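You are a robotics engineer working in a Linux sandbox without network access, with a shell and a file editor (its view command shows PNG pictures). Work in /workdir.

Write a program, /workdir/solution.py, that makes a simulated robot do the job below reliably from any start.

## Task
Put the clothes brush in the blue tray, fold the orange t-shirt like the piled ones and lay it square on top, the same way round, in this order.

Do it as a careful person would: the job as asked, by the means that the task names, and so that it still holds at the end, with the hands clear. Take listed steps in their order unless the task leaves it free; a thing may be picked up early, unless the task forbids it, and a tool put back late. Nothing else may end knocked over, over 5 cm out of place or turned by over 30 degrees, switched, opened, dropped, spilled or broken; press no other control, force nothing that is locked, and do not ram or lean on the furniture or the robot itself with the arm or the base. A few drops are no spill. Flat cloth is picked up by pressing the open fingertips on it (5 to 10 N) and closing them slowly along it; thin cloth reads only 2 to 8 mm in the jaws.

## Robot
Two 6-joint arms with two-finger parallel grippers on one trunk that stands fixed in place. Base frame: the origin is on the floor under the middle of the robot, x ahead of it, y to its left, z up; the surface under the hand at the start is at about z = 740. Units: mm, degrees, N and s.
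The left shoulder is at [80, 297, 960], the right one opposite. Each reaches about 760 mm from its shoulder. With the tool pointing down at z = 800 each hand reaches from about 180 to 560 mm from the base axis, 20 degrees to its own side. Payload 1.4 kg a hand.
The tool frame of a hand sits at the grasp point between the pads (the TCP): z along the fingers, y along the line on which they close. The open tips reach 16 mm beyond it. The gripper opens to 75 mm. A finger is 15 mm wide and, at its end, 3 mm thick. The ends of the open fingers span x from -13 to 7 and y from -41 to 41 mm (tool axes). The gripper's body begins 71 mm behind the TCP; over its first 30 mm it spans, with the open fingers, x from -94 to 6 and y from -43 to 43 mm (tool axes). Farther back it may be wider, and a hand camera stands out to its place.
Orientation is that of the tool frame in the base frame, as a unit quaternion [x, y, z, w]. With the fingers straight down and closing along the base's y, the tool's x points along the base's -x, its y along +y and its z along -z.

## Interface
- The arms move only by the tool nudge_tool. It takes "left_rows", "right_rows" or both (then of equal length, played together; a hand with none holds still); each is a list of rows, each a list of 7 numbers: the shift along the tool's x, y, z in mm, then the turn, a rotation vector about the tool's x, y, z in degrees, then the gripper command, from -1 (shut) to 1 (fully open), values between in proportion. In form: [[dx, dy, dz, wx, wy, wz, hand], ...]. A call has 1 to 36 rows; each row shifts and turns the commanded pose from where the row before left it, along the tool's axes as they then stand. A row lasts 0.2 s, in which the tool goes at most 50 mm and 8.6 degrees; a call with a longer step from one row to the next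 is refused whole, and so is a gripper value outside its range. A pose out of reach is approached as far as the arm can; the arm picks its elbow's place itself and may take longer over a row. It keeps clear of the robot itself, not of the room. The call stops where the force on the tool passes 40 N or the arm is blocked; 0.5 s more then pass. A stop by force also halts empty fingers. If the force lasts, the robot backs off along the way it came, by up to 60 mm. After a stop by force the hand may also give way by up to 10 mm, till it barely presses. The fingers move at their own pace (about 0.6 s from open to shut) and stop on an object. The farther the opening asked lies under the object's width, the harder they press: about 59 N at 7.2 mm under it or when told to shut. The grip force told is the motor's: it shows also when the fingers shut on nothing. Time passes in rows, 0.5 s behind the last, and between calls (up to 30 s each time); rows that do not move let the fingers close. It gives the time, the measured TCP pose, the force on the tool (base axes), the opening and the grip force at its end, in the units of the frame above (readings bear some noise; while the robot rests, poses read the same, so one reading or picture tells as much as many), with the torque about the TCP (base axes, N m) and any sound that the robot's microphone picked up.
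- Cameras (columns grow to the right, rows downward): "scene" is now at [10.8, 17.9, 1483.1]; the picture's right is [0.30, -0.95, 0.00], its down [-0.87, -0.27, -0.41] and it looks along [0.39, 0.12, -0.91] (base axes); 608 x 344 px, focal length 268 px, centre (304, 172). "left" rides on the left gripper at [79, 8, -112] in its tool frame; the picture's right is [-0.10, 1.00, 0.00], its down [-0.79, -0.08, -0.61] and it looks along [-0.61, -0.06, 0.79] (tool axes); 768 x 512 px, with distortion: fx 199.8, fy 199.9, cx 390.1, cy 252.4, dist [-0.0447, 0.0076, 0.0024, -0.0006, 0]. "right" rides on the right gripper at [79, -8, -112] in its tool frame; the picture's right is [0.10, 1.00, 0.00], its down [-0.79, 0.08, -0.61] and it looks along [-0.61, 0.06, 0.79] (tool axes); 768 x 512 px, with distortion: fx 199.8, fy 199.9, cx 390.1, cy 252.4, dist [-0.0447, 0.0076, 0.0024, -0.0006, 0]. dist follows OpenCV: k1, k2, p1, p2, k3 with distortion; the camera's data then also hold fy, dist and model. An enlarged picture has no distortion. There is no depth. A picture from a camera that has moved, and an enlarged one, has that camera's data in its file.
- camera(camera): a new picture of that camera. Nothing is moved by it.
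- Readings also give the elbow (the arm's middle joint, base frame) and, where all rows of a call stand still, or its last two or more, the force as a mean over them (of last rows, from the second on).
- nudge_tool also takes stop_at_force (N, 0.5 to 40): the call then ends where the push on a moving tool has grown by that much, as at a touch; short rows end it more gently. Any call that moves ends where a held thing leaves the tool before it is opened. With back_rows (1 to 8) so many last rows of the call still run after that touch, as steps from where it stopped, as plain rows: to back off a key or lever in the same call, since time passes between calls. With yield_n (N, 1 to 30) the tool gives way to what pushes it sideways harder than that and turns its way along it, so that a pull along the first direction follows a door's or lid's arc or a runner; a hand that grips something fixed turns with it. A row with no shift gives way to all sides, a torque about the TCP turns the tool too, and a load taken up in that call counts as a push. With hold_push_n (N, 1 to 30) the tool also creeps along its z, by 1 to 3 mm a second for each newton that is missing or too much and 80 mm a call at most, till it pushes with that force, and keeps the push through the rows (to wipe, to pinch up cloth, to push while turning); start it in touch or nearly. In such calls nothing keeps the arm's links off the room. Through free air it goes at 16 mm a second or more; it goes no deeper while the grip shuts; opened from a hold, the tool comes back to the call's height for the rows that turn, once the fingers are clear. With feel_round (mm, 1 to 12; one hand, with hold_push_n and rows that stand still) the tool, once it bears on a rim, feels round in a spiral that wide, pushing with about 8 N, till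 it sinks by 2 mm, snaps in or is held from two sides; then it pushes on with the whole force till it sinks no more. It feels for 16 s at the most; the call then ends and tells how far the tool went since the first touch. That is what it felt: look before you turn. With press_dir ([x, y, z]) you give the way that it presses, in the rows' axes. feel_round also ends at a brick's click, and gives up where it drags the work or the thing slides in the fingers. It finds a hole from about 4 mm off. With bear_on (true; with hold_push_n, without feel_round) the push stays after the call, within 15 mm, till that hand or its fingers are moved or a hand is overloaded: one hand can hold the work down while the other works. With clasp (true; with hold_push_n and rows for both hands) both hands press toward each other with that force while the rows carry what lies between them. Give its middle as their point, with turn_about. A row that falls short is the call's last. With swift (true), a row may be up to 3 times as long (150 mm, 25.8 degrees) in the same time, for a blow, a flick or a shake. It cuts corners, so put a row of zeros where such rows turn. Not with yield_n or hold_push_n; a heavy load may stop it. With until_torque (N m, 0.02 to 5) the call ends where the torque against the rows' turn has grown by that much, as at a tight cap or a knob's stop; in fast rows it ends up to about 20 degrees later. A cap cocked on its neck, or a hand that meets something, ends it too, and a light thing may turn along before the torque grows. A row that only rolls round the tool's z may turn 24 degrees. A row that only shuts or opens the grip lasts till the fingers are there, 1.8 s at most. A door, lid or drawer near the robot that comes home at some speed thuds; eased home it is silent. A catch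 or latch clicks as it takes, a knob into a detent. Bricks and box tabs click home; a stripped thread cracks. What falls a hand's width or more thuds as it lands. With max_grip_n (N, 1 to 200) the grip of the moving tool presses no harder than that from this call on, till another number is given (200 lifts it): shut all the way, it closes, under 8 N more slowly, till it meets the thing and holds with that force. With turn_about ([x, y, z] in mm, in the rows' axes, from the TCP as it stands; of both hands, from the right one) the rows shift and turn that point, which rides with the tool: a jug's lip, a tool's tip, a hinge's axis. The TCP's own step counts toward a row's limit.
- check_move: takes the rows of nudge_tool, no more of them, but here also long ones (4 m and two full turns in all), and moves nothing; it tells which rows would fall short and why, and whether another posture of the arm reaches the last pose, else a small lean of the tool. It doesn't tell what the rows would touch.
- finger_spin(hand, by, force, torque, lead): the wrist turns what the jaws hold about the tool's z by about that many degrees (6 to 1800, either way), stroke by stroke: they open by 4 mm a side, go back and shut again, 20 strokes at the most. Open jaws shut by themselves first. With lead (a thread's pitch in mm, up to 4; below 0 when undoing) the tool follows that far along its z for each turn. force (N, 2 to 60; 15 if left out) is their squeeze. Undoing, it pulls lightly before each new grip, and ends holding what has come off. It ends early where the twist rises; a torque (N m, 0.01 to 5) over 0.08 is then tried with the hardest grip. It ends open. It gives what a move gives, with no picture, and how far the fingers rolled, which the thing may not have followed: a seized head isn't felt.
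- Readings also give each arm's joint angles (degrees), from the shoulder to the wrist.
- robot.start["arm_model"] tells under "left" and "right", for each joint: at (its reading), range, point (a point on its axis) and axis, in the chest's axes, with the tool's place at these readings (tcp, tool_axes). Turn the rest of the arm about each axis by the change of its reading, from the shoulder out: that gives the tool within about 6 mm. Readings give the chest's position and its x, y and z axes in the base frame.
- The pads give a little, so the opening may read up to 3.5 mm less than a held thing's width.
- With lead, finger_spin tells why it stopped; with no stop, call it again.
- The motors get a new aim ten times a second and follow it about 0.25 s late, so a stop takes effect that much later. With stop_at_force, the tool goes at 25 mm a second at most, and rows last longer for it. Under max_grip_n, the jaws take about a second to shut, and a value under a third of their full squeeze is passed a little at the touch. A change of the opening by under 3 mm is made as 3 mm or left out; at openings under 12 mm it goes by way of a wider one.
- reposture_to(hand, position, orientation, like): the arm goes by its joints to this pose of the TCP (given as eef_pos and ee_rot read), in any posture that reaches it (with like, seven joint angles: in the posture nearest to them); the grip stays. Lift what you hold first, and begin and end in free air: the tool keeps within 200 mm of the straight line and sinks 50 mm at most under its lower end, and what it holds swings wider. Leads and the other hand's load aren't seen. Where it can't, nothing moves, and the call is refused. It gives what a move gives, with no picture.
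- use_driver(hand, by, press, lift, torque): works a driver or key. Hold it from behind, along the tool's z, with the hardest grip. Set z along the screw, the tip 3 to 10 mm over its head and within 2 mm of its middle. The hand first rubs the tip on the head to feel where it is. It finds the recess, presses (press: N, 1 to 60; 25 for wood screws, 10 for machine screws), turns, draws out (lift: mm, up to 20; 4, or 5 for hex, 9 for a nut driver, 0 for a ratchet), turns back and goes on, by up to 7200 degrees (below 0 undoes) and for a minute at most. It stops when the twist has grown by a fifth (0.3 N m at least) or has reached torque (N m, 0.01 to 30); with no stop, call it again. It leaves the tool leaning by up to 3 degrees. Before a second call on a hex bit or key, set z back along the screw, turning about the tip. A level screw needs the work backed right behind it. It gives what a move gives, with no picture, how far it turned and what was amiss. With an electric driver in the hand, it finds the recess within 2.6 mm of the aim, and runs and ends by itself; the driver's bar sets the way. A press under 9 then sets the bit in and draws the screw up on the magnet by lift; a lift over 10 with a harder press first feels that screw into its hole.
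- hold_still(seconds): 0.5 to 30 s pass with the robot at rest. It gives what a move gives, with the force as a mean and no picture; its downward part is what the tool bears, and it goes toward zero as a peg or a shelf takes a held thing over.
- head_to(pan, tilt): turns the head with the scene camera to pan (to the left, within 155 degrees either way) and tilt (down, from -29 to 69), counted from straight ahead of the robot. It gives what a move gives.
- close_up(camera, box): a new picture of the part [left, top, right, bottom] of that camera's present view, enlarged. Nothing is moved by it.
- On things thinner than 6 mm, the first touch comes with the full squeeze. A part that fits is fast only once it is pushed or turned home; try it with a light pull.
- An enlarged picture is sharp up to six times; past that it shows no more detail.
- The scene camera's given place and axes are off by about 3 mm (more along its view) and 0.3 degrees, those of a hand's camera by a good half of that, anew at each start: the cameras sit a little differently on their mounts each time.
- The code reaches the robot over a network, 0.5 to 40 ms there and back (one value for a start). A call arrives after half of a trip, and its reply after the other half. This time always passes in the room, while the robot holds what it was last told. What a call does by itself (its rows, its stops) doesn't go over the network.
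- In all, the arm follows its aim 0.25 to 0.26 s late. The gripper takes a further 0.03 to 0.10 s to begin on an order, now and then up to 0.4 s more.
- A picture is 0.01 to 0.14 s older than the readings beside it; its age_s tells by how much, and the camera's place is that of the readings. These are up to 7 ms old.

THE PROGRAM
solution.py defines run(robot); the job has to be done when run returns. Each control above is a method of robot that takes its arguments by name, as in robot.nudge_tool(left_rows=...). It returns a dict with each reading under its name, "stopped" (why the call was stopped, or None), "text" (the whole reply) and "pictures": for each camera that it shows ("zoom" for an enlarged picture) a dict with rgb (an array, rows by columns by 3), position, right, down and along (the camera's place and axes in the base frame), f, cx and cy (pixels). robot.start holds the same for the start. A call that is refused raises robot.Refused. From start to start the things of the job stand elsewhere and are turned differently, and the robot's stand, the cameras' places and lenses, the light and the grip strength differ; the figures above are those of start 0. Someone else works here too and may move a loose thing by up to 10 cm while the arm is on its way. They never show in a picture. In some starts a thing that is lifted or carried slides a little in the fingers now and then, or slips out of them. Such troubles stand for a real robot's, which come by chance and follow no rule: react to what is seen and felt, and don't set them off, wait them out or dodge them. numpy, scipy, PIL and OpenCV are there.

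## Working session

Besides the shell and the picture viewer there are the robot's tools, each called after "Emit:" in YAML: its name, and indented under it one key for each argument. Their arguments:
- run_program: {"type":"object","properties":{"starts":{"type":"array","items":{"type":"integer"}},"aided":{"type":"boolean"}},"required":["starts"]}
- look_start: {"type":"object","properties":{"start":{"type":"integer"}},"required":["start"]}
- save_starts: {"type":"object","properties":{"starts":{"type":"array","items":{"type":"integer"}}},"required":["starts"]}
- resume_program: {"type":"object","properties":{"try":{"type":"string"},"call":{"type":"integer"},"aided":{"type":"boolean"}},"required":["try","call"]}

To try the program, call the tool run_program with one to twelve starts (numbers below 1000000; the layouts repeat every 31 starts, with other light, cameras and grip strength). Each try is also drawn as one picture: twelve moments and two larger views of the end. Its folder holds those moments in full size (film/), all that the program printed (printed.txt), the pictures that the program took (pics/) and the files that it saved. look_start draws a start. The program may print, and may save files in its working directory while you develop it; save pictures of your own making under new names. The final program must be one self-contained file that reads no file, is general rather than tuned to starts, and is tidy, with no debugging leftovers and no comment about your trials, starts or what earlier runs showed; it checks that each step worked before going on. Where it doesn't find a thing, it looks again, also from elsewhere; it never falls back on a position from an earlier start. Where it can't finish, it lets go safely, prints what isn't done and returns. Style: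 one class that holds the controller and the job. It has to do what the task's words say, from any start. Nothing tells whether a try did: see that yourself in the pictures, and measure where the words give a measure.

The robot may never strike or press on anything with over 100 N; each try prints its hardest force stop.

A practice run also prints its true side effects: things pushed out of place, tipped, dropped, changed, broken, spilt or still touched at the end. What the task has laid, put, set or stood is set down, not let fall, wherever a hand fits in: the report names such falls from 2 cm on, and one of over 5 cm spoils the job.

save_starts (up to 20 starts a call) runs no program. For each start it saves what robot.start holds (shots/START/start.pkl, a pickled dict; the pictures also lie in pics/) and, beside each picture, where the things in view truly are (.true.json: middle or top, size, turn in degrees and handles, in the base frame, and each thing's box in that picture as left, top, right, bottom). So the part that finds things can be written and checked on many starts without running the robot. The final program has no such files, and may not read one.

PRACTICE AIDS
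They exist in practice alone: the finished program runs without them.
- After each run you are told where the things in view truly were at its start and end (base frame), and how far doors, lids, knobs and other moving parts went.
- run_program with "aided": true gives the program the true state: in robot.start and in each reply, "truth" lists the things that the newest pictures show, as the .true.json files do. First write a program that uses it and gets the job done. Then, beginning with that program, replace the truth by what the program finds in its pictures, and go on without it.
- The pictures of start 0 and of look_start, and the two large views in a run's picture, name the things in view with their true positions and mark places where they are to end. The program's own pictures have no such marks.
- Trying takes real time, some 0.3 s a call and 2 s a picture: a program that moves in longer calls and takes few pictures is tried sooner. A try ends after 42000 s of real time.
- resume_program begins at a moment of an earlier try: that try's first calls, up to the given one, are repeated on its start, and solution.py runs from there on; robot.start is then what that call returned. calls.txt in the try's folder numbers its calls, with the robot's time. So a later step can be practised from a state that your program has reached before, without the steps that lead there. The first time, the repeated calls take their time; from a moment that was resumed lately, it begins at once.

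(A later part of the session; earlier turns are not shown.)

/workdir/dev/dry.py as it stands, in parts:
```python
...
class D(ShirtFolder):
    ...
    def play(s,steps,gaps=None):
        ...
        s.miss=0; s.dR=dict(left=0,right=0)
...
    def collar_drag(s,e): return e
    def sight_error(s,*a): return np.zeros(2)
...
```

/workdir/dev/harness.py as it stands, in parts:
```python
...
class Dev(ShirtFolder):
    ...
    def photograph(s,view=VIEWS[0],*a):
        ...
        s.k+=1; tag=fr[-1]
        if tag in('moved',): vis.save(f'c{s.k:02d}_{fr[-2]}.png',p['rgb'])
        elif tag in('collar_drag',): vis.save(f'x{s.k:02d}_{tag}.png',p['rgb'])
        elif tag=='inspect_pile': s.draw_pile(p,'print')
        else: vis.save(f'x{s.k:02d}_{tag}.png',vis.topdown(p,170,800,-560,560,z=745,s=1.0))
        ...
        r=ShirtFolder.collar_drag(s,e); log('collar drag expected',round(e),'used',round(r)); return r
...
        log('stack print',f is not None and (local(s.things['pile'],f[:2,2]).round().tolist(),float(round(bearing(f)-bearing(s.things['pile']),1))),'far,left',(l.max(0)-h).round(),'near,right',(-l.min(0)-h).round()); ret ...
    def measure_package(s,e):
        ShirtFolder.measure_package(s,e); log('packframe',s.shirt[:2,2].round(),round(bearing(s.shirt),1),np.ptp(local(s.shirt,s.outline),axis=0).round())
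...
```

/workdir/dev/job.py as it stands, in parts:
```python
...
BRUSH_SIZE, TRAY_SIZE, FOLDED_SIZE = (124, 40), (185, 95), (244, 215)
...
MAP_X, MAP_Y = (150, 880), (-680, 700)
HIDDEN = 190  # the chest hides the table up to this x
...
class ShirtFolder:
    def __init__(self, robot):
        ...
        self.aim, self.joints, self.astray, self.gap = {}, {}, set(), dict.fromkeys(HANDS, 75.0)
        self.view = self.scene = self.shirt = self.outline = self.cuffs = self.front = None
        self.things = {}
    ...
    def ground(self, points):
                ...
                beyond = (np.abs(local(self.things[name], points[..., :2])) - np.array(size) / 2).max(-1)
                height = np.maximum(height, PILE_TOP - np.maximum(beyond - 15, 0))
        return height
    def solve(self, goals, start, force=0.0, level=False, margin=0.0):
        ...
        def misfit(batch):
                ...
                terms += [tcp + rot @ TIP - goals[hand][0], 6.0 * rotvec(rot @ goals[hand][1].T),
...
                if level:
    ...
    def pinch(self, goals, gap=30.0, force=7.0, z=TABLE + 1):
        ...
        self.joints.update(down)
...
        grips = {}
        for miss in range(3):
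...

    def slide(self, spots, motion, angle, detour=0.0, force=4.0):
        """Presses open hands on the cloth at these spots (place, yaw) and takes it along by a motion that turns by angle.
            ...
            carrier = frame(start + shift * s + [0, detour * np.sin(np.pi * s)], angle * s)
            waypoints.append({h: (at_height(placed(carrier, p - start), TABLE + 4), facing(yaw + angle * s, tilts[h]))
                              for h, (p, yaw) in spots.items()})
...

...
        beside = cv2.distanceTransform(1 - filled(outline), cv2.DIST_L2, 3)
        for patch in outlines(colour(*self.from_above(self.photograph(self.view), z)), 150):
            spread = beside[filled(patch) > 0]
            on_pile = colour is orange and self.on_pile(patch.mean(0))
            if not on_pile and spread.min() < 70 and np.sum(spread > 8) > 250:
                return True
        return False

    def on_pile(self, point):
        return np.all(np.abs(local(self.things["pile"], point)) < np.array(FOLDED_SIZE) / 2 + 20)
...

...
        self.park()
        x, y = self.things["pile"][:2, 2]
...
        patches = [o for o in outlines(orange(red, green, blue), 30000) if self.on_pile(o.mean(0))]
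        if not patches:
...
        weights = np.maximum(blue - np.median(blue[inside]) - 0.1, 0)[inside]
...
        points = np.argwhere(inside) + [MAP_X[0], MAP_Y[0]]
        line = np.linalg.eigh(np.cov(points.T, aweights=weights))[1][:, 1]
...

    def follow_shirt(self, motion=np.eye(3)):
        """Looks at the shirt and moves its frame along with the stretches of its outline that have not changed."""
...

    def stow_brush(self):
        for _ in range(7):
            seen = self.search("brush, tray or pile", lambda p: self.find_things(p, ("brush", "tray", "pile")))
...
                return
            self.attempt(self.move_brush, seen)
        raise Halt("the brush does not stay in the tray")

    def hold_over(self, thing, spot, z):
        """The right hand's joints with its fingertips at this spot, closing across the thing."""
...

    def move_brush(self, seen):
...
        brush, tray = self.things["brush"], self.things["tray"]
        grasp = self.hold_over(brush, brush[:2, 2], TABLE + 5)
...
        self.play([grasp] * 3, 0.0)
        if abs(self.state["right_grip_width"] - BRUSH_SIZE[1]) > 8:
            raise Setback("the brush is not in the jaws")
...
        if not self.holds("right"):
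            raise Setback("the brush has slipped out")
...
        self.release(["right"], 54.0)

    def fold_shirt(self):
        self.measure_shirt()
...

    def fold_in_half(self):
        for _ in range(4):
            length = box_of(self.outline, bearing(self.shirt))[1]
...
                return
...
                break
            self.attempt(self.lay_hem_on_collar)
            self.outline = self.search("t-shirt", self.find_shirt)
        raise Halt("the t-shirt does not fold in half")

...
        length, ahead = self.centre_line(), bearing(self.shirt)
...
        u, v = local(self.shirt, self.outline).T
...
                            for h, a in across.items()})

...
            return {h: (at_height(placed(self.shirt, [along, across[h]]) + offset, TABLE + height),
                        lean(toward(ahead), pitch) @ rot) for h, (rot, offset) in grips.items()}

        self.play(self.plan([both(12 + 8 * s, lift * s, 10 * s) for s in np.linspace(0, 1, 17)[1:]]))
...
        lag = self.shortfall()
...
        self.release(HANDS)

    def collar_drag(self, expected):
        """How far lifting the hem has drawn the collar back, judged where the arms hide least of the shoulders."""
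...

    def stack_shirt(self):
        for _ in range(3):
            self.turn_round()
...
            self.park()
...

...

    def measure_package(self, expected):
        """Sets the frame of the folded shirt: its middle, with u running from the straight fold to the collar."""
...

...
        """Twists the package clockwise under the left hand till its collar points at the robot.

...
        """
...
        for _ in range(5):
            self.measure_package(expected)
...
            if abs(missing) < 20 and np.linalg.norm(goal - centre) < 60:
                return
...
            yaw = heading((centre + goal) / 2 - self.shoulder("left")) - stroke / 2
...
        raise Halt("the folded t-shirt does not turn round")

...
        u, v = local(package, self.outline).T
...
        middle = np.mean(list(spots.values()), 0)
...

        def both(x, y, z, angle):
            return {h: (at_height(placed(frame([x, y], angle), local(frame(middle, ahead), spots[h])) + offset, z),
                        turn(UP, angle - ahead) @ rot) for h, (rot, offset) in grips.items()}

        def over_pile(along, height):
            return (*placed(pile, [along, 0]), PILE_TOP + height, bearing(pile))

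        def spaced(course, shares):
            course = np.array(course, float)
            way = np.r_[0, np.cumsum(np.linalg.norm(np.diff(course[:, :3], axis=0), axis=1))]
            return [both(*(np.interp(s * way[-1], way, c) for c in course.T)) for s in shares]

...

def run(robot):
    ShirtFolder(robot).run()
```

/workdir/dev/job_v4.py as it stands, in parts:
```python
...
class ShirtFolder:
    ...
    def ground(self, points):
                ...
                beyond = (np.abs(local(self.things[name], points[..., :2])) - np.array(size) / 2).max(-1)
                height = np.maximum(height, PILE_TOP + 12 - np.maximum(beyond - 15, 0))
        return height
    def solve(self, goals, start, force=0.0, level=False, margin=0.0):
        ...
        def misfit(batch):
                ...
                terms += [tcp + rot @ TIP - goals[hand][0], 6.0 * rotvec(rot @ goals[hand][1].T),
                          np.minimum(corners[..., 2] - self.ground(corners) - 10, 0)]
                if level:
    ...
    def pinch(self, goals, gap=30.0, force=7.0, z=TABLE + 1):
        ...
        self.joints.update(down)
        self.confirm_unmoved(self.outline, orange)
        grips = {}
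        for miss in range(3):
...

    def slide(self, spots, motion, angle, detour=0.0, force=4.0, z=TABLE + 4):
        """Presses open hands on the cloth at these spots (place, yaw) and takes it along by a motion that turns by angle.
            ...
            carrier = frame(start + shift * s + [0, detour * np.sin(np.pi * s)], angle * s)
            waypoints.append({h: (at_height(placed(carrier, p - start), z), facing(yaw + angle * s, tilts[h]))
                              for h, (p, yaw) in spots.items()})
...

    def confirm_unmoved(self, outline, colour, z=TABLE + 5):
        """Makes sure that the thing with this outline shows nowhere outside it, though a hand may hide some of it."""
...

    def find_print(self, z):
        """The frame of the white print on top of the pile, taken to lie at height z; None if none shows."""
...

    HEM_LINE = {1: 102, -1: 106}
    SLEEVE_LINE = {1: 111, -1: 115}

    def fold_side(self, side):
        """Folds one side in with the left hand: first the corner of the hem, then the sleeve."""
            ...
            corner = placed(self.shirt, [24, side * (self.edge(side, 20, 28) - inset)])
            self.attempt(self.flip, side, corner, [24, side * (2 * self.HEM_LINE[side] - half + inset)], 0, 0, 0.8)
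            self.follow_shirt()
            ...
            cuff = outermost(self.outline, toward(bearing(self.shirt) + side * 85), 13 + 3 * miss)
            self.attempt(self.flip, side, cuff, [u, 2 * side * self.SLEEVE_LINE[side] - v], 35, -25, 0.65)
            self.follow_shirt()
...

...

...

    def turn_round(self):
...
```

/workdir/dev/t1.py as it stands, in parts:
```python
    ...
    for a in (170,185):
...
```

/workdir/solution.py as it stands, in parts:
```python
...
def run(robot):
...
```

Emit:
resume_program:
  try: "025_start551"
  call: 68

```text
start 551: the program ran to its end; ended at 239 s after 28 calls; force stops 0; side effects: none; picture: runs/030_start551/film.png
truly, at the start (base frame, mm): clothes brush middle [405.0, 44.0, 757.0], turned 11.0 degrees; tee tray top [627.0, -124.0, 744.0], turned -91.0 degrees; orange t-shirt middle [504.0, 290.0, 742.0], its own corners (two of the hem, then the upper outer ends) [[254.0, 95.0, 742.0], [235.0, 459.0, 743.0], [617.0, 571.0, 743.0], [645.0, 23.0, 743.0]], the middle of its top edge [728.0, 302.0, 742.0], 100% lying open; remote middle [299.0, -570.0, 749.0], turned -10.0 degrees; preamp middle [439.0, -580.0, 751.0], turned -98.0 degrees; folded club shirt middle [366.0, -231.0, 771.0], turned -87.0 degrees; folded club shirt middle [366.0, -238.0, 750.0], turned -90.0 degrees; mailer left inner wall middle [356.0, -691.0, 741.0], turned to 0.0 degrees (shut 90.0, open 0.0); mailer left wall top middle [356.0, -725.0, 741.0], turned to 0.0 degrees (shut 90.0, open 0.0); badge carton middle [664.0, -370.0, 770.0], turned -90.0 degrees; mailer left outer wall middle [356.0, -760.0, 741.0], turned to -0.0 degrees (shut 90.0, open 0.0); mailer left back ear middle [445.0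, -769.0, 741.0], turned to 0.0 degrees (shut 90.0, open 0.0); mailer left front ear middle [267.0, -769.0, 741.0], turned to -0.0 degrees (shut 90.0, open 0.0); mailer left lid wing middle [536.0, -780.0, 741.0], turned to 0.0 degrees (shut 90.0, open 0.0)
truly, at the end (base frame, mm): clothes brush middle [631.0, -123.0, 761.0], turned -95.0 degrees; tee tray top [627.0, -124.0, 744.0], turned -91.0 degrees; orange t-shirt middle [367.0, -232.0, 794.0], its own corners (two of the hem, then the upper outer ends) [[463.0, -180.0, 786.0], [499.0, -274.0, 780.0], [438.0, -218.0, 788.0], [393.0, -252.0, 790.0]], the middle of its top edge [485.0, -233.0, 784.0], 27% lying open; remote middle [299.0, -570.0, 749.0], turned -10.0 degrees; paper tape roll middle [274.0, 610.0, 752.0], turned -90.0 degrees; preamp middle [439.0, -580.0, 751.0], turned -98.0 degrees; mailer left inner wall middle [356.0, -691.0, 741.0], turned to 0.0 degrees (shut 90.0, open 0.0); mailer left wall top middle [356.0, -725.0, 741.0], turned to 0.0 degrees (shut 90.0, open 0.0); mailer left outer wall middle [356.0, -760.0, 741.0], turned to -0.0 degrees (shut 90.0, open 0.0); mailer left front ear middle [267.0, -769.0, 741.0], turned to -0.0 degrees (shut 90.0, open 0.0); mailer left back ear middle [445.0, -769.0, 741.0], turned to 0.0 degrees (shut 90.0, open 0.0); folded club shirt middle [366.0, -231.0, 771.0], turned -87.0 degrees; folded club shirt middle [366.0, -238.0, 750.0], turned -90.0 degrees; mailer left lid wing middle [536.0, -780.0, 741.0], turned to 0.0 degrees (shut 90.0, open 0.0); mailer front wall middle [266.0, -890.0, 741.0], turned to 0.0 degrees (shut 90.0, open 0.0); mailer middle [356.0, -890.0, 741.0], turned -90.0 degrees
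truly, parts that move: mailer left inner wall turns from 90 (shut) to 0 (open) degrees: 0 at the start, 0 to 0 on the way, 0 at the end; mailer left wall top turns from 90 (shut) to 0 (open) degrees: 0 at the start, 0 to 0 on the way, 0 at the end; mailer left outer wall turns from 90 (shut) to 0 (open) degrees: -0 at the start, -0 to -0 on the way, -0 at the end; mailer left back ear turns from 90 (shut) to 0 (open) degrees: 0 at the start, 0 to 0 on the way, 0 at the end; mailer left front ear turns from 90 (shut) to 0 (open) degrees: -0 at the start, -0 to -0 on the way, -0 at the end; mailer left lid wing turns from 90 (shut) to 0 (open) degrees: 0 at the start, 0 to 0 on the way, 0 at the end; mailer front wall turns from 90 (shut) to 0 (open) degrees: 0 at the start, 0 to 0 on the way, 0 at the end; mailer back wall turns from 90 (shut) to 0 (open) degrees: -0 at the start, -0 to -0 on the way, -0 at the end
```

Emit:
resume_program:
  try: "025_start551"
  call: 68

```text
start 551: the program ran to its end; ended at 237 s after 28 calls; force stops 0; side effects: none; picture: runs/031_start551/film.png
truly, at the start (base frame, mm): clothes brush middle [405.0, 44.0, 757.0], turned 11.0 degrees; tee tray top [627.0, -124.0, 744.0], turned -91.0 degrees; orange t-shirt middle [504.0, 290.0, 742.0], its own corners (two of the hem, then the upper outer ends) [[254.0, 95.0, 742.0], [235.0, 459.0, 743.0], [617.0, 571.0, 743.0], [645.0, 23.0, 743.0]], the middle of its top edge [728.0, 302.0, 742.0], 100% lying open; remote middle [299.0, -570.0, 749.0], turned -10.0 degrees; preamp middle [439.0, -580.0, 751.0], turned -98.0 degrees; folded club shirt middle [366.0, -231.0, 771.0], turned -87.0 degrees; folded club shirt middle [366.0, -238.0, 750.0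], turned -90.0 degrees; mailer left inner wall middle [356.0, -691.0, 741.0], turned to 0.0 degrees (shut 90.0, open 0.0); mailer left wall top middle [356.0, -725.0, 741.0], turned to 0.0 degrees (shut 90.0, open 0.0); badge carton middle [664.0, -370.0, 770.0], turned -90.0 degrees; mailer left outer wall middle [356.0, -760.0, 741.0], turned to -0.0 degrees (shut 90.0, open 0.0); mailer left back ear middle [445.0, -769.0, 741.0], turned to 0.0 degrees (shut 90.0, open 0.0); mailer left front ear middle [267.0, -769.0, 741.0], turned to -0.0 degrees (shut 90.0, open 0.0); mailer left lid wing middle [536.0, -780.0, 741.0], turned to 0.0 degrees (shut 90.0, open 0.0)
truly, at the end (base frame, mm): clothes brush middle [631.0, -123.0, 761.0], turned -95.0 degrees; tee tray top [627.0, -124.0, 744.0], turned -91.0 degrees; orange t-shirt middle [359.0, -236.0, 795.0], its own corners (two of the hem, then the upper outer ends) [[433.0, -164.0, 786.0], [484.0, -252.0, 786.0], [422.0, -213.0, 803.0], [405.0, -256.0, 792.0]], the middle of its top edge [489.0, -247.0, 786.0], 28% lying open; remote middle [299.0, -570.0, 749.0], turned -10.0 degrees; paper tape roll middle [274.0, 610.0, 752.0], turned -90.0 degrees; preamp middle [439.0, -580.0, 751.0], turned -98.0 degrees; mailer left inner wall middle [356.0, -691.0, 741.0], turned to 0.0 degrees (shut 90.0, open 0.0); mailer left wall top middle [356.0, -725.0, 741.0], turned to 0.0 degrees (shut 90.0, open 0.0); mailer left outer wall middle [356.0, -760.0, 741.0], turned to -0.0 degrees (shut 90.0, open 0.0); mailer left front ear middle [267.0, -769.0, 741.0], turned to -0.0 degrees (shut 90.0, open 0.0); mailer left back ear middle [445.0, -769.0, 741.0], turned to 0.0 degrees (shut 90.0, open 0.0); folded club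 shirt middle [366.0, -231.0, 771.0], turned -87.0 degrees; folded club shirt middle [366.0, -238.0, 750.0], turned -90.0 degrees; mailer left lid wing middle [536.0, -780.0, 741.0], turned to 0.0 degrees (shut 90.0, open 0.0); mailer front wall middle [266.0, -890.0, 741.0], turned to 0.0 degrees (shut 90.0, open 0.0); mailer middle [356.0, -890.0, 741.0], turned -90.0 degrees
truly, parts that move: mailer left inner wall turns from 90 (shut) to 0 (open) degrees: 0 at the start, 0 to 0 on the way, 0 at the end; mailer left wall top turns from 90 (shut) to 0 (open) degrees: 0 at the start, 0 to 0 on the way, 0 at the end; mailer left outer wall turns from 90 (shut) to 0 (open) degrees: -0 at the start, -0 to -0 on the way, -0 at the end; mailer left back ear turns from 90 (shut) to 0 (open) degrees: 0 at the start, 0 to 0 on the way, 0 at the end; mailer left front ear turns from 90 (shut) to 0 (open) degrees: -0 at the start, -0 to -0 on the way, -0 at the end; mailer left lid wing turns from 90 (shut) to 0 (open) degrees: 0 at the start, 0 to 0 on the way, 0 at the end; mailer front wall turns from 90 (shut) to 0 (open) degrees: 0 at the start, 0 to 0 on the way, 0 at the end; mailer back wall turns from 90 (shut) to 0 (open) degrees: -0 at the start, -0 to -0 on the way, -0 at the end
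```

```bash
cd /workdir/dev; for r in 030 031; do sh lg.sh $r 'print|SETBACK|TOP| +!' | tr '\n' ';'; echo; grep -E "carry|slide" ../runs/${r}_*/log.txt | head -5 | cut -c1-150; done; python row.py 030,031 551 'print,top' 0 330 0 320 0.85
```

```text
== 030_start551 ;print ([330.0,-227.0],3.5) pile [ 361 -236] 3.3;TOP size [261 236] box [246 237] angle 7.9 cam [ -27 -12 1069];print ([348.0,-241.0],6.6) pile [ 361 -236] 3.3;print ([348.0,-241.0],6.6) pile [ 361 -236] 3.3;print ([348.0,-240.0],6.9) pile [ 361 -236] 3.3;print ([348.0,-242.0],6.1) pile [ 361 -236] 3.3;TOP size [257 234] box [245 235] angle 7.6 cam [ -28 -10 1070];
76 [202.6/245] carry  | l [ 287 -149  812] z[ 0.04 -0.58 -0.81] F[1 0 2] w7.0 | r [ 298 -315  807] z[-0.02  0.28 -0.96] F[0 1 1] w6.7
77 [204.8/265] carry  | l [ 251 -150  788] z[ 0.04 -0.56 -0.83] F[ 4 -2  0] w35.0 | r [ 260 -315  795] z[-0.04  0.29 -0.96] F[ 3 -1 -1] w34.7
84 [218.1/297] slide  | r [ 349 -225  790] z[ 0.01  0.01 -1.  ] F[0 0 3] w74.5
85 [220.2/322] slide  | r [ 359 -233  861] z[-0.01  0.01 -1.  ] F[ 3  1 -1] w74.5
88 [225.9/333] slide  | r [ 349 -223  789] z[ 0.01  0.01 -1.  ] F[-2  0  4] w74.5
== 031_start551 ;print ([330.0,-227.0],3.5) pile [ 361 -236] 3.3;TOP size [264 231] box [251 233] angle 4.9 cam [ -27 -10 1069];print ([357.0,-244.0],2.8) pile [ 361 -236] 3.3;print ([357.0,-244.0],2.8) pile [ 361 -236] 3.3;print ([355.0,-246.0],4.1) pile [ 361 -236] 3.3;print ([355.0,-247.0],3.4) pile [ 361 -236] 3.3;TOP size [260 231] box [253 233] angle 3.3 cam [ -29 -7 1069];
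76 [200.4/246] carry  | l [ 291 -147  813] z[ 0.04 -0.58 -0.81] F[0 1 2] w5.3 | r [ 306 -317  808] z[-0.02  0.28 -0.96] F[0 1 1] w6.7
77 [202.5/266] carry  | l [ 243 -144  783] z[ 0.02 -0.56 -0.83] F[ 1  0 -1] w35.3 | r [ 258 -318  794] z[-0.04  0.29 -0.96] F[ 4 -1 -1] w34.7
84 [215.8/298] slide  | r [ 351 -224  790] z[ 0.01  0.01 -1.  ] F[1 0 6] w74.8
85 [217.9/322] slide  | r [ 359 -233  861] z[-0.01  0.01 -1.  ] F[ 1  1 -1] w74.8
88 [223.6/333] slide  | r [ 349 -224  789] z[ 0.01  0.01 -1.  ] F[0 0 8] w74.8
```

View /workdir/dev/t.png

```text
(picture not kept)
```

```bash
cd /workdir/dev; cp job.py job_v4.py; python - <<'E'
from ed import Ed
e=Ed('job.py')
e.rep("height = np.maximum(height, PILE_TOP + 12 - np.maximum(beyond - 15, 0))","height = np.maximum(height, PILE_TOP - np.maximum(beyond - 15, 0))")
e.rep("np.minimum(corners[..., 2] - self.ground(corners) - 10, 0)]","np.minimum(corners[..., 2] - TABLE - 1.3 * (self.ground(corners) - TABLE) - 10, 0)]")
e.rep("detour=0.0, force=4.0, z=TABLE + 4):","detour=0.0, force=4.0):")
e.rep("at_height(placed(carrier, p - start), z)","at_height(placed(carrier, p - start), TABLE + 4)")
e.rep("self.cuffs = self.front = None","self.cuffs = self.front = None")
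e.rep("        self.confirm_unmoved(self.outline, orange)\n        grips = {}","""        if self.moved(self.outline, orange):
            raise Setback("the t-shirt has been moved")
        grips = {}""")
e.between('    def confirm_unmoved(','    def on_pile(','''    def moved(self, outline, colour, z=TABLE + 5):
        """Whether the thing that had this outline now shows outside it; a hand may hide some of it."""
        beside = cv2.distanceTransform(1 - filled(outline), cv2.DIST_L2, 3)
        for patch in outlines(colour(*self.from_above(self.photograph(self.view), z)), 150):
            spread = beside[filled(patch) > 0]
            on_pile = colour is orange and self.on_pile(patch.mean(0))
            if not on_pile and spread.min() < 70 and np.sum(spread > 8) > 250:
                return True
        return False

''')
e.between('    def find_print(','    def follow_shirt(','''    def inspect_pile(self, z):
        """The outline of the pile and the frame of the white print on its top, which lies at height z."""
        self.park()
        x, y = self.things["pile"][:2, 2]
        picture = self.photograph(VIEWS[0], (x - 190, x + 240), (y - 240, y + 200))
        red, green, blue = self.from_above(picture, z)
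        patches = [o for o in outlines(orange(red, green, blue), 30000) if self.on_pile(o.mean(0))]
        if not patches:
            raise Halt("the pile cannot be found")
        outline = max(patches, key=area)
        inside = cv2.distanceTransform(filled(outline), cv2.DIST_L2, 3) > 28
        weights = np.maximum(blue - np.median(blue[inside]) - 0.1, 0)[inside]
        if weights.sum() < 100:
            return outline, None
        points = np.argwhere(inside) + [MAP_X[0], MAP_Y[0]]
        line = np.linalg.eigh(np.cov(points.T, aweights=weights))[1][:, 1]
        return outline, frame(np.average(points, 0, weights), wrapped(heading(line) - 90, 180))

''')
e.between('    def stow_brush(self):','    def hold_over','''    def stow_brush(self):
        for _ in range(7):
            seen = self.search("brush, tray or pile", lambda p: self.find_things(p, ("brush", "tray", "pile")))
            ends = local(self.things["tray"], placed(self.things["brush"], [[-60, 0], [60, 0]]))
            if np.all(np.abs(ends) < np.array(TRAY_SIZE) / 2 - [3, 15]):
                return
            self.attempt(self.move_brush, seen)
        raise Halt("the brush does not stay in the tray")

''')
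e.between('    def move_brush(self','    def fold_shirt(','''    def move_brush(self, seen):
        """Takes the brush to the tray, or back to where it lay if the tray has been moved meanwhile."""
        brush, tray = self.things["brush"], self.things["tray"]
        grasp = self.hold_over(brush, brush[:2, 2], TABLE + 5)
        outward = unit(tray[:2, 2] - self.shoulder("right")) * 0.3 * self.tilt_for("right", tray[:2, 2])
        place = self.hold_over(tray, tray[:2, 2] + outward, TABLE + 4)
        from_table, from_tray = ([q] + self.raised(q, (8, 16, 26, 40, 60, 85)) for q in (grasp, place))
        self.play(self.transit(from_table[-1]), 75.0)
        if self.moved(seen["brush"], brown, TABLE + 23):
            raise Setback("the brush has been moved")
        self.play(from_table[-2::-1] + [grasp] * 2)
        self.play([grasp] * 3, 0.0)
        if abs(self.state["right_grip_width"] - BRUSH_SIZE[1]) > 8:
            raise Setback("the brush is not in the jaws")
        self.play(from_table[1:])
        self.play(self.transit(from_tray[-1], TABLE + 90))
        if not self.holds("right"):
            raise Setback("the brush has slipped out")
        way = from_tray
        if self.moved(seen["tray"], bluish, TABLE + 14):
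            way = from_table
            self.play(self.transit(way[-1], TABLE + 90))
        self.play(way[-2::-1] + [way[0]])
        self.release(["right"], 54.0)

''')
e.rep('''    HEM_LINE = {1: 102, -1: 106}
    SLEEVE_LINE = {1: 111, -1: 115}

''','')
e.rep("self.HEM_LINE","HEM_LINE"); e.rep("self.SLEEVE_LINE","SLEEVE_LINE")
e.rep("MAP_X, MAP_Y =","""# How far from the shirt's middle its left (1) and right (-1) side are turned over, at the hem and at the sleeve.
HEM_LINE, SLEEVE_LINE = {1: 102, -1: 106}, {1: 111, -1: 115}
MAP_X, MAP_Y =""")
e.between('    HALF = dict(','    def collar_drag','''    def fold_in_half(self):
        for _ in range(4):
            length = box_of(self.outline, bearing(self.shirt))[1]
            if abs(length - FOLDED_SIZE[0]) < 50:
                return
            if length < 400:
                break
            self.attempt(self.lay_hem_on_collar)
            self.outline = self.search("t-shirt", self.find_shirt)
        raise Halt("the t-shirt does not fold in half")

    def lay_hem_on_collar(self, lift=245.0):
        """Lifts the hem by both corners, sees where that leaves the collar, and lays the hem there."""
        length, ahead = self.centre_line(), bearing(self.shirt)
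        across = {"left": self.edge(1, 10, 30) - 20, "right": 20 - self.edge(-1, 10, 30)}
        tilts, farther = {"left": -15, "right": 25}, {"left": 0, "right": 5}
        u, v = local(self.shirt, self.outline).T
        grips = self.pinch({h: (placed(self.shirt, [u[np.abs(v - a) < 8].min() + 12, a]), facing(ahead + 90, tilts[h]))
                            for h, a in across.items()})

        def both(along, height, pitch=10):
            return {h: (at_height(placed(self.shirt, [along, across[h]]) + offset, TABLE + height),
                        lean(toward(ahead), pitch) @ rot) for h, (rot, offset) in grips.items()}

        self.play(self.plan([both(12 + 8 * s, lift * s, 10 * s) for s in np.linspace(0, 1, 17)[1:]]))
        end = length - self.collar_drag(0.52 * lift) - 17
        self.play(self.plan([both(end - d, min(lift, 26 + 0.93 * d + 15 * np.sin(np.pi * min(1, d / 240))))
                             for d in np.linspace(end - 20, 8, 19)[1:]]))
        lag = self.shortfall()
        last = {h: (p + lag[h] * [1, 1, 0] + [farther[h], 0, 0], r) for h, (p, r) in both(end, 26).items()}
        self.play(self.plan([last] * 2))
        self.release(HANDS)

''')
e.between('    def stack_shirt(self):','    def measure_package','''    def stack_shirt(self):
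        for _ in range(3):
            self.turn_round()
            model = self.inspect_pile(PILE_TOP - 2)[1]
            self.attempt(self.lay_on_pile)
            self.park()
            self.outline = self.find_shirt(self.photograph())
            if self.outline is None:
                return self.check_stack(model)
        raise Halt("the folded t-shirt cannot be picked up")

    def check_stack(self, model):
        outline, top = self.inspect_pile(PILE_TOP + 12)
        if top is None:
            raise Halt("the t-shirt does not lie face up")
        if model is not None and np.linalg.norm(top[:2, 2] - model[:2, 2]) > 55:
            raise Halt("the t-shirt does not lie like the one under it")
        overhang = (np.abs(local(self.things["pile"], outline)).max(0) - np.array(FOLDED_SIZE) / 2).max()
        if overhang > 32 or abs(wrapped(bearing(top) - bearing(self.things["pile"]))) > 15:
            raise Halt("the t-shirt does not lie square on the pile")

''')
e.between('    def turn_round(self):','def run(robot)','''    def turn_round(self, grip=0.88):
        """Twists the package clockwise under the left hand till its collar points at the robot.

        The cloth follows the hand's turn by the share grip.
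        """
        expected = bearing(self.shirt)
        for _ in range(5):
            self.measure_package(expected)
            goal = np.array([max(365.0, self.front + 150), max(40.0, self.things["pile"][1, 2] + 312)])
            missing, centre = wrapped(178 - bearing(self.shirt) + 90) - 90, self.shirt[:2, 2]
            if abs(missing) < 20 and np.linalg.norm(goal - centre) < 60:
                return
            stroke = np.clip(missing / grip, -220, 220)
            yaw = heading((centre + goal) / 2 - self.shoulder("left")) - stroke / 2
            self.attempt(self.slide, {"left": (centre, yaw)}, frame(goal, stroke) @ frame(-centre, 0), stroke, 120.0)
            self.outline, expected = self.search("t-shirt", self.find_shirt), bearing(self.shirt) + stroke * grip
        raise Halt("the folded t-shirt does not turn round")

    def lay_on_pile(self):
        """Lifts the package by the corners of its fold and lays it on the pile, collar first, toward the robot."""
        package, pile = self.shirt @ frame([0, 0], 180), self.things["pile"]
        u, v = local(package, self.outline).T
        ahead, fold = bearing(package), v[u > u.max() - 60]
        across, tilts = {"left": fold.max() - 22, "right": fold.min() + 22}, {"left": 35, "right": -25}
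        spots = {h: placed(package, [u[np.abs(v - a) < 8].max() - 12, a]) for h, a in across.items()}
        grips = self.pinch({h: (p, facing(ahead - 90, tilts[h])) for h, p in spots.items()}, 45.0, 8.0, TABLE + 5)
        middle = np.mean(list(spots.values()), 0)
        hang, final = np.ptp(u) - 22, 57 - np.ptp(u) / 2

        def both(x, y, z, angle):
            return {h: (at_height(placed(frame([x, y], angle), local(frame(middle, ahead), spots[h])) + offset, z),
                        turn(UP, angle - ahead) @ rot) for h, (rot, offset) in grips.items()}

        def over_pile(along, height):
            return (*placed(pile, [along, 0]), PILE_TOP + height, bearing(pile))

        def spaced(course, shares):
            course = np.array(course, float)
            way = np.r_[0, np.cumsum(np.linalg.norm(np.diff(course[:, :3], axis=0), axis=1))]
            return [both(*(np.interp(s * way[-1], way, c) for c in course.T)) for s in shares]

        # What still hangs forms a catenary, kept taut by the friction of what already lies.
        lying = np.linspace(1, hang - 15, 30)
        pull, free = 0.4 * lying, hang - lying
        progress, heights = (lying + pull * np.arcsinh(free / pull)) / hang, np.hypot(free, pull) - pull
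        far = over_pile(final + hang - 6, hang + 25)
        lay = [far] + [over_pile(final + (hang - 6) * (1 - s), z + 22 * s) for s, z in zip(progress, heights)]
        lifted = (*(middle - 40 * toward(ahead)), far[2], ahead)
        lift = [(*middle, TABLE + 5, ahead), (*(middle - 30 * toward(ahead)), TABLE + 90, ahead), lifted]
        eased = (1 - np.cos(np.linspace(0, np.pi, int(np.linalg.norm(np.subtract(far, lifted)[:2]) / 50) + 5)[1:])) / 2
        self.play(self.plan(spaced(lift, [0.04, 0.12, 0.24, 0.38, 0.52, 0.66, 0.8, 0.92, 1])
                            + spaced([lifted, far], eased) + spaced(lay, 1 - np.linspace(1, 0, 17)[1:] ** 1.3)))
        # The opened fingers brush the pinched edge flat.
        lag = self.shortfall()
        sweep = [{h: (p + lag[h] * UP, r) for h, (p, r) in both(*over_pile(final - d, 18)).items()}
                 for d in np.linspace(5, 40, 5)]
        self.play([dict(self.joints)] * 3 + self.plan(sweep), 35.0)
        self.release(HANDS, 35.0)


''')
e.save()
e=Ed('harness.py')
e.rep("if tag in('confirm_unmoved',)","if tag in('moved',)")
e.rep("elif tag=='find_print'","elif tag=='inspect_pile'")
e.between("    def find_print(s,z):","    def measure_package","""    def inspect_pile(s,z):
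        o,f=ShirtFolder.inspect_pile(s,z); l=local(s.things['pile'],o); h=np.array(FOLDED_SIZE)/2
        log('stack print',f is not None and (local(s.things['pile'],f[:2,2]).round().tolist(),float(round(bearing(f)-bearing(s.things['pile']),1))),'far,left',(l.max(0)-h).round(),'near,right',(-l.min(0)-h).round()); return o,f
""")
e.rep("\n    def square_up(s): s.mark('laid'); ShirtFolder.square_up(s)","")
e.rep("'mark_on_pile',","")
e.save()
e=Ed('dry.py'); e.rep("def confirm_unmoved(s,*a): pass","def moved(s,*a): return False\n    def shortfall(s): return {h:np.zeros(3) for h in HANDS}"); e.save()
e=Ed('t1.py'); e.rep("c.HEM_LINE","HEM_LINE"); e.rep("c.SLEEVE_LINE","SLEEVE_LINE"); e.rep("c.carry()","c.lay_on_pile()"); e.rep("max(c.TURN['x'],c.front+150),c.turning_lane()","max(365,c.front+150),max(40,c.things['pile'][1,2]+312)"); e.save()
E
python t1.py 0 16 24 6| grep -v slid; cp full.py ../solution.py; python -c "import harness"; grep -n "peek\|left_of\|by_hand\|\bP\[" job.py
```

```text
0 [194. 227.] [ 323. -282.]
16 [234.  58.] [ 366. -425.]
   carry170 lay_on_pile: rows 46 room 72 miss 3 dR 71/36 jump 15
   carry185 lay_on_pile: rows 47 room 72 miss 3 dR 71/32 jump 16
24 [244. 277.] [ 366. -231.]
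6 [244. 227.] [ 364. -304.]
   carry170 lay_on_pile: rows 37 room 74 miss 0 dR 35/24 jump 11
   carry185 lay_on_pile: rows 37 room 76 miss 0 dR 35/21 jump 15
49:def left_of(d):
104:def by_hand(goals):
```

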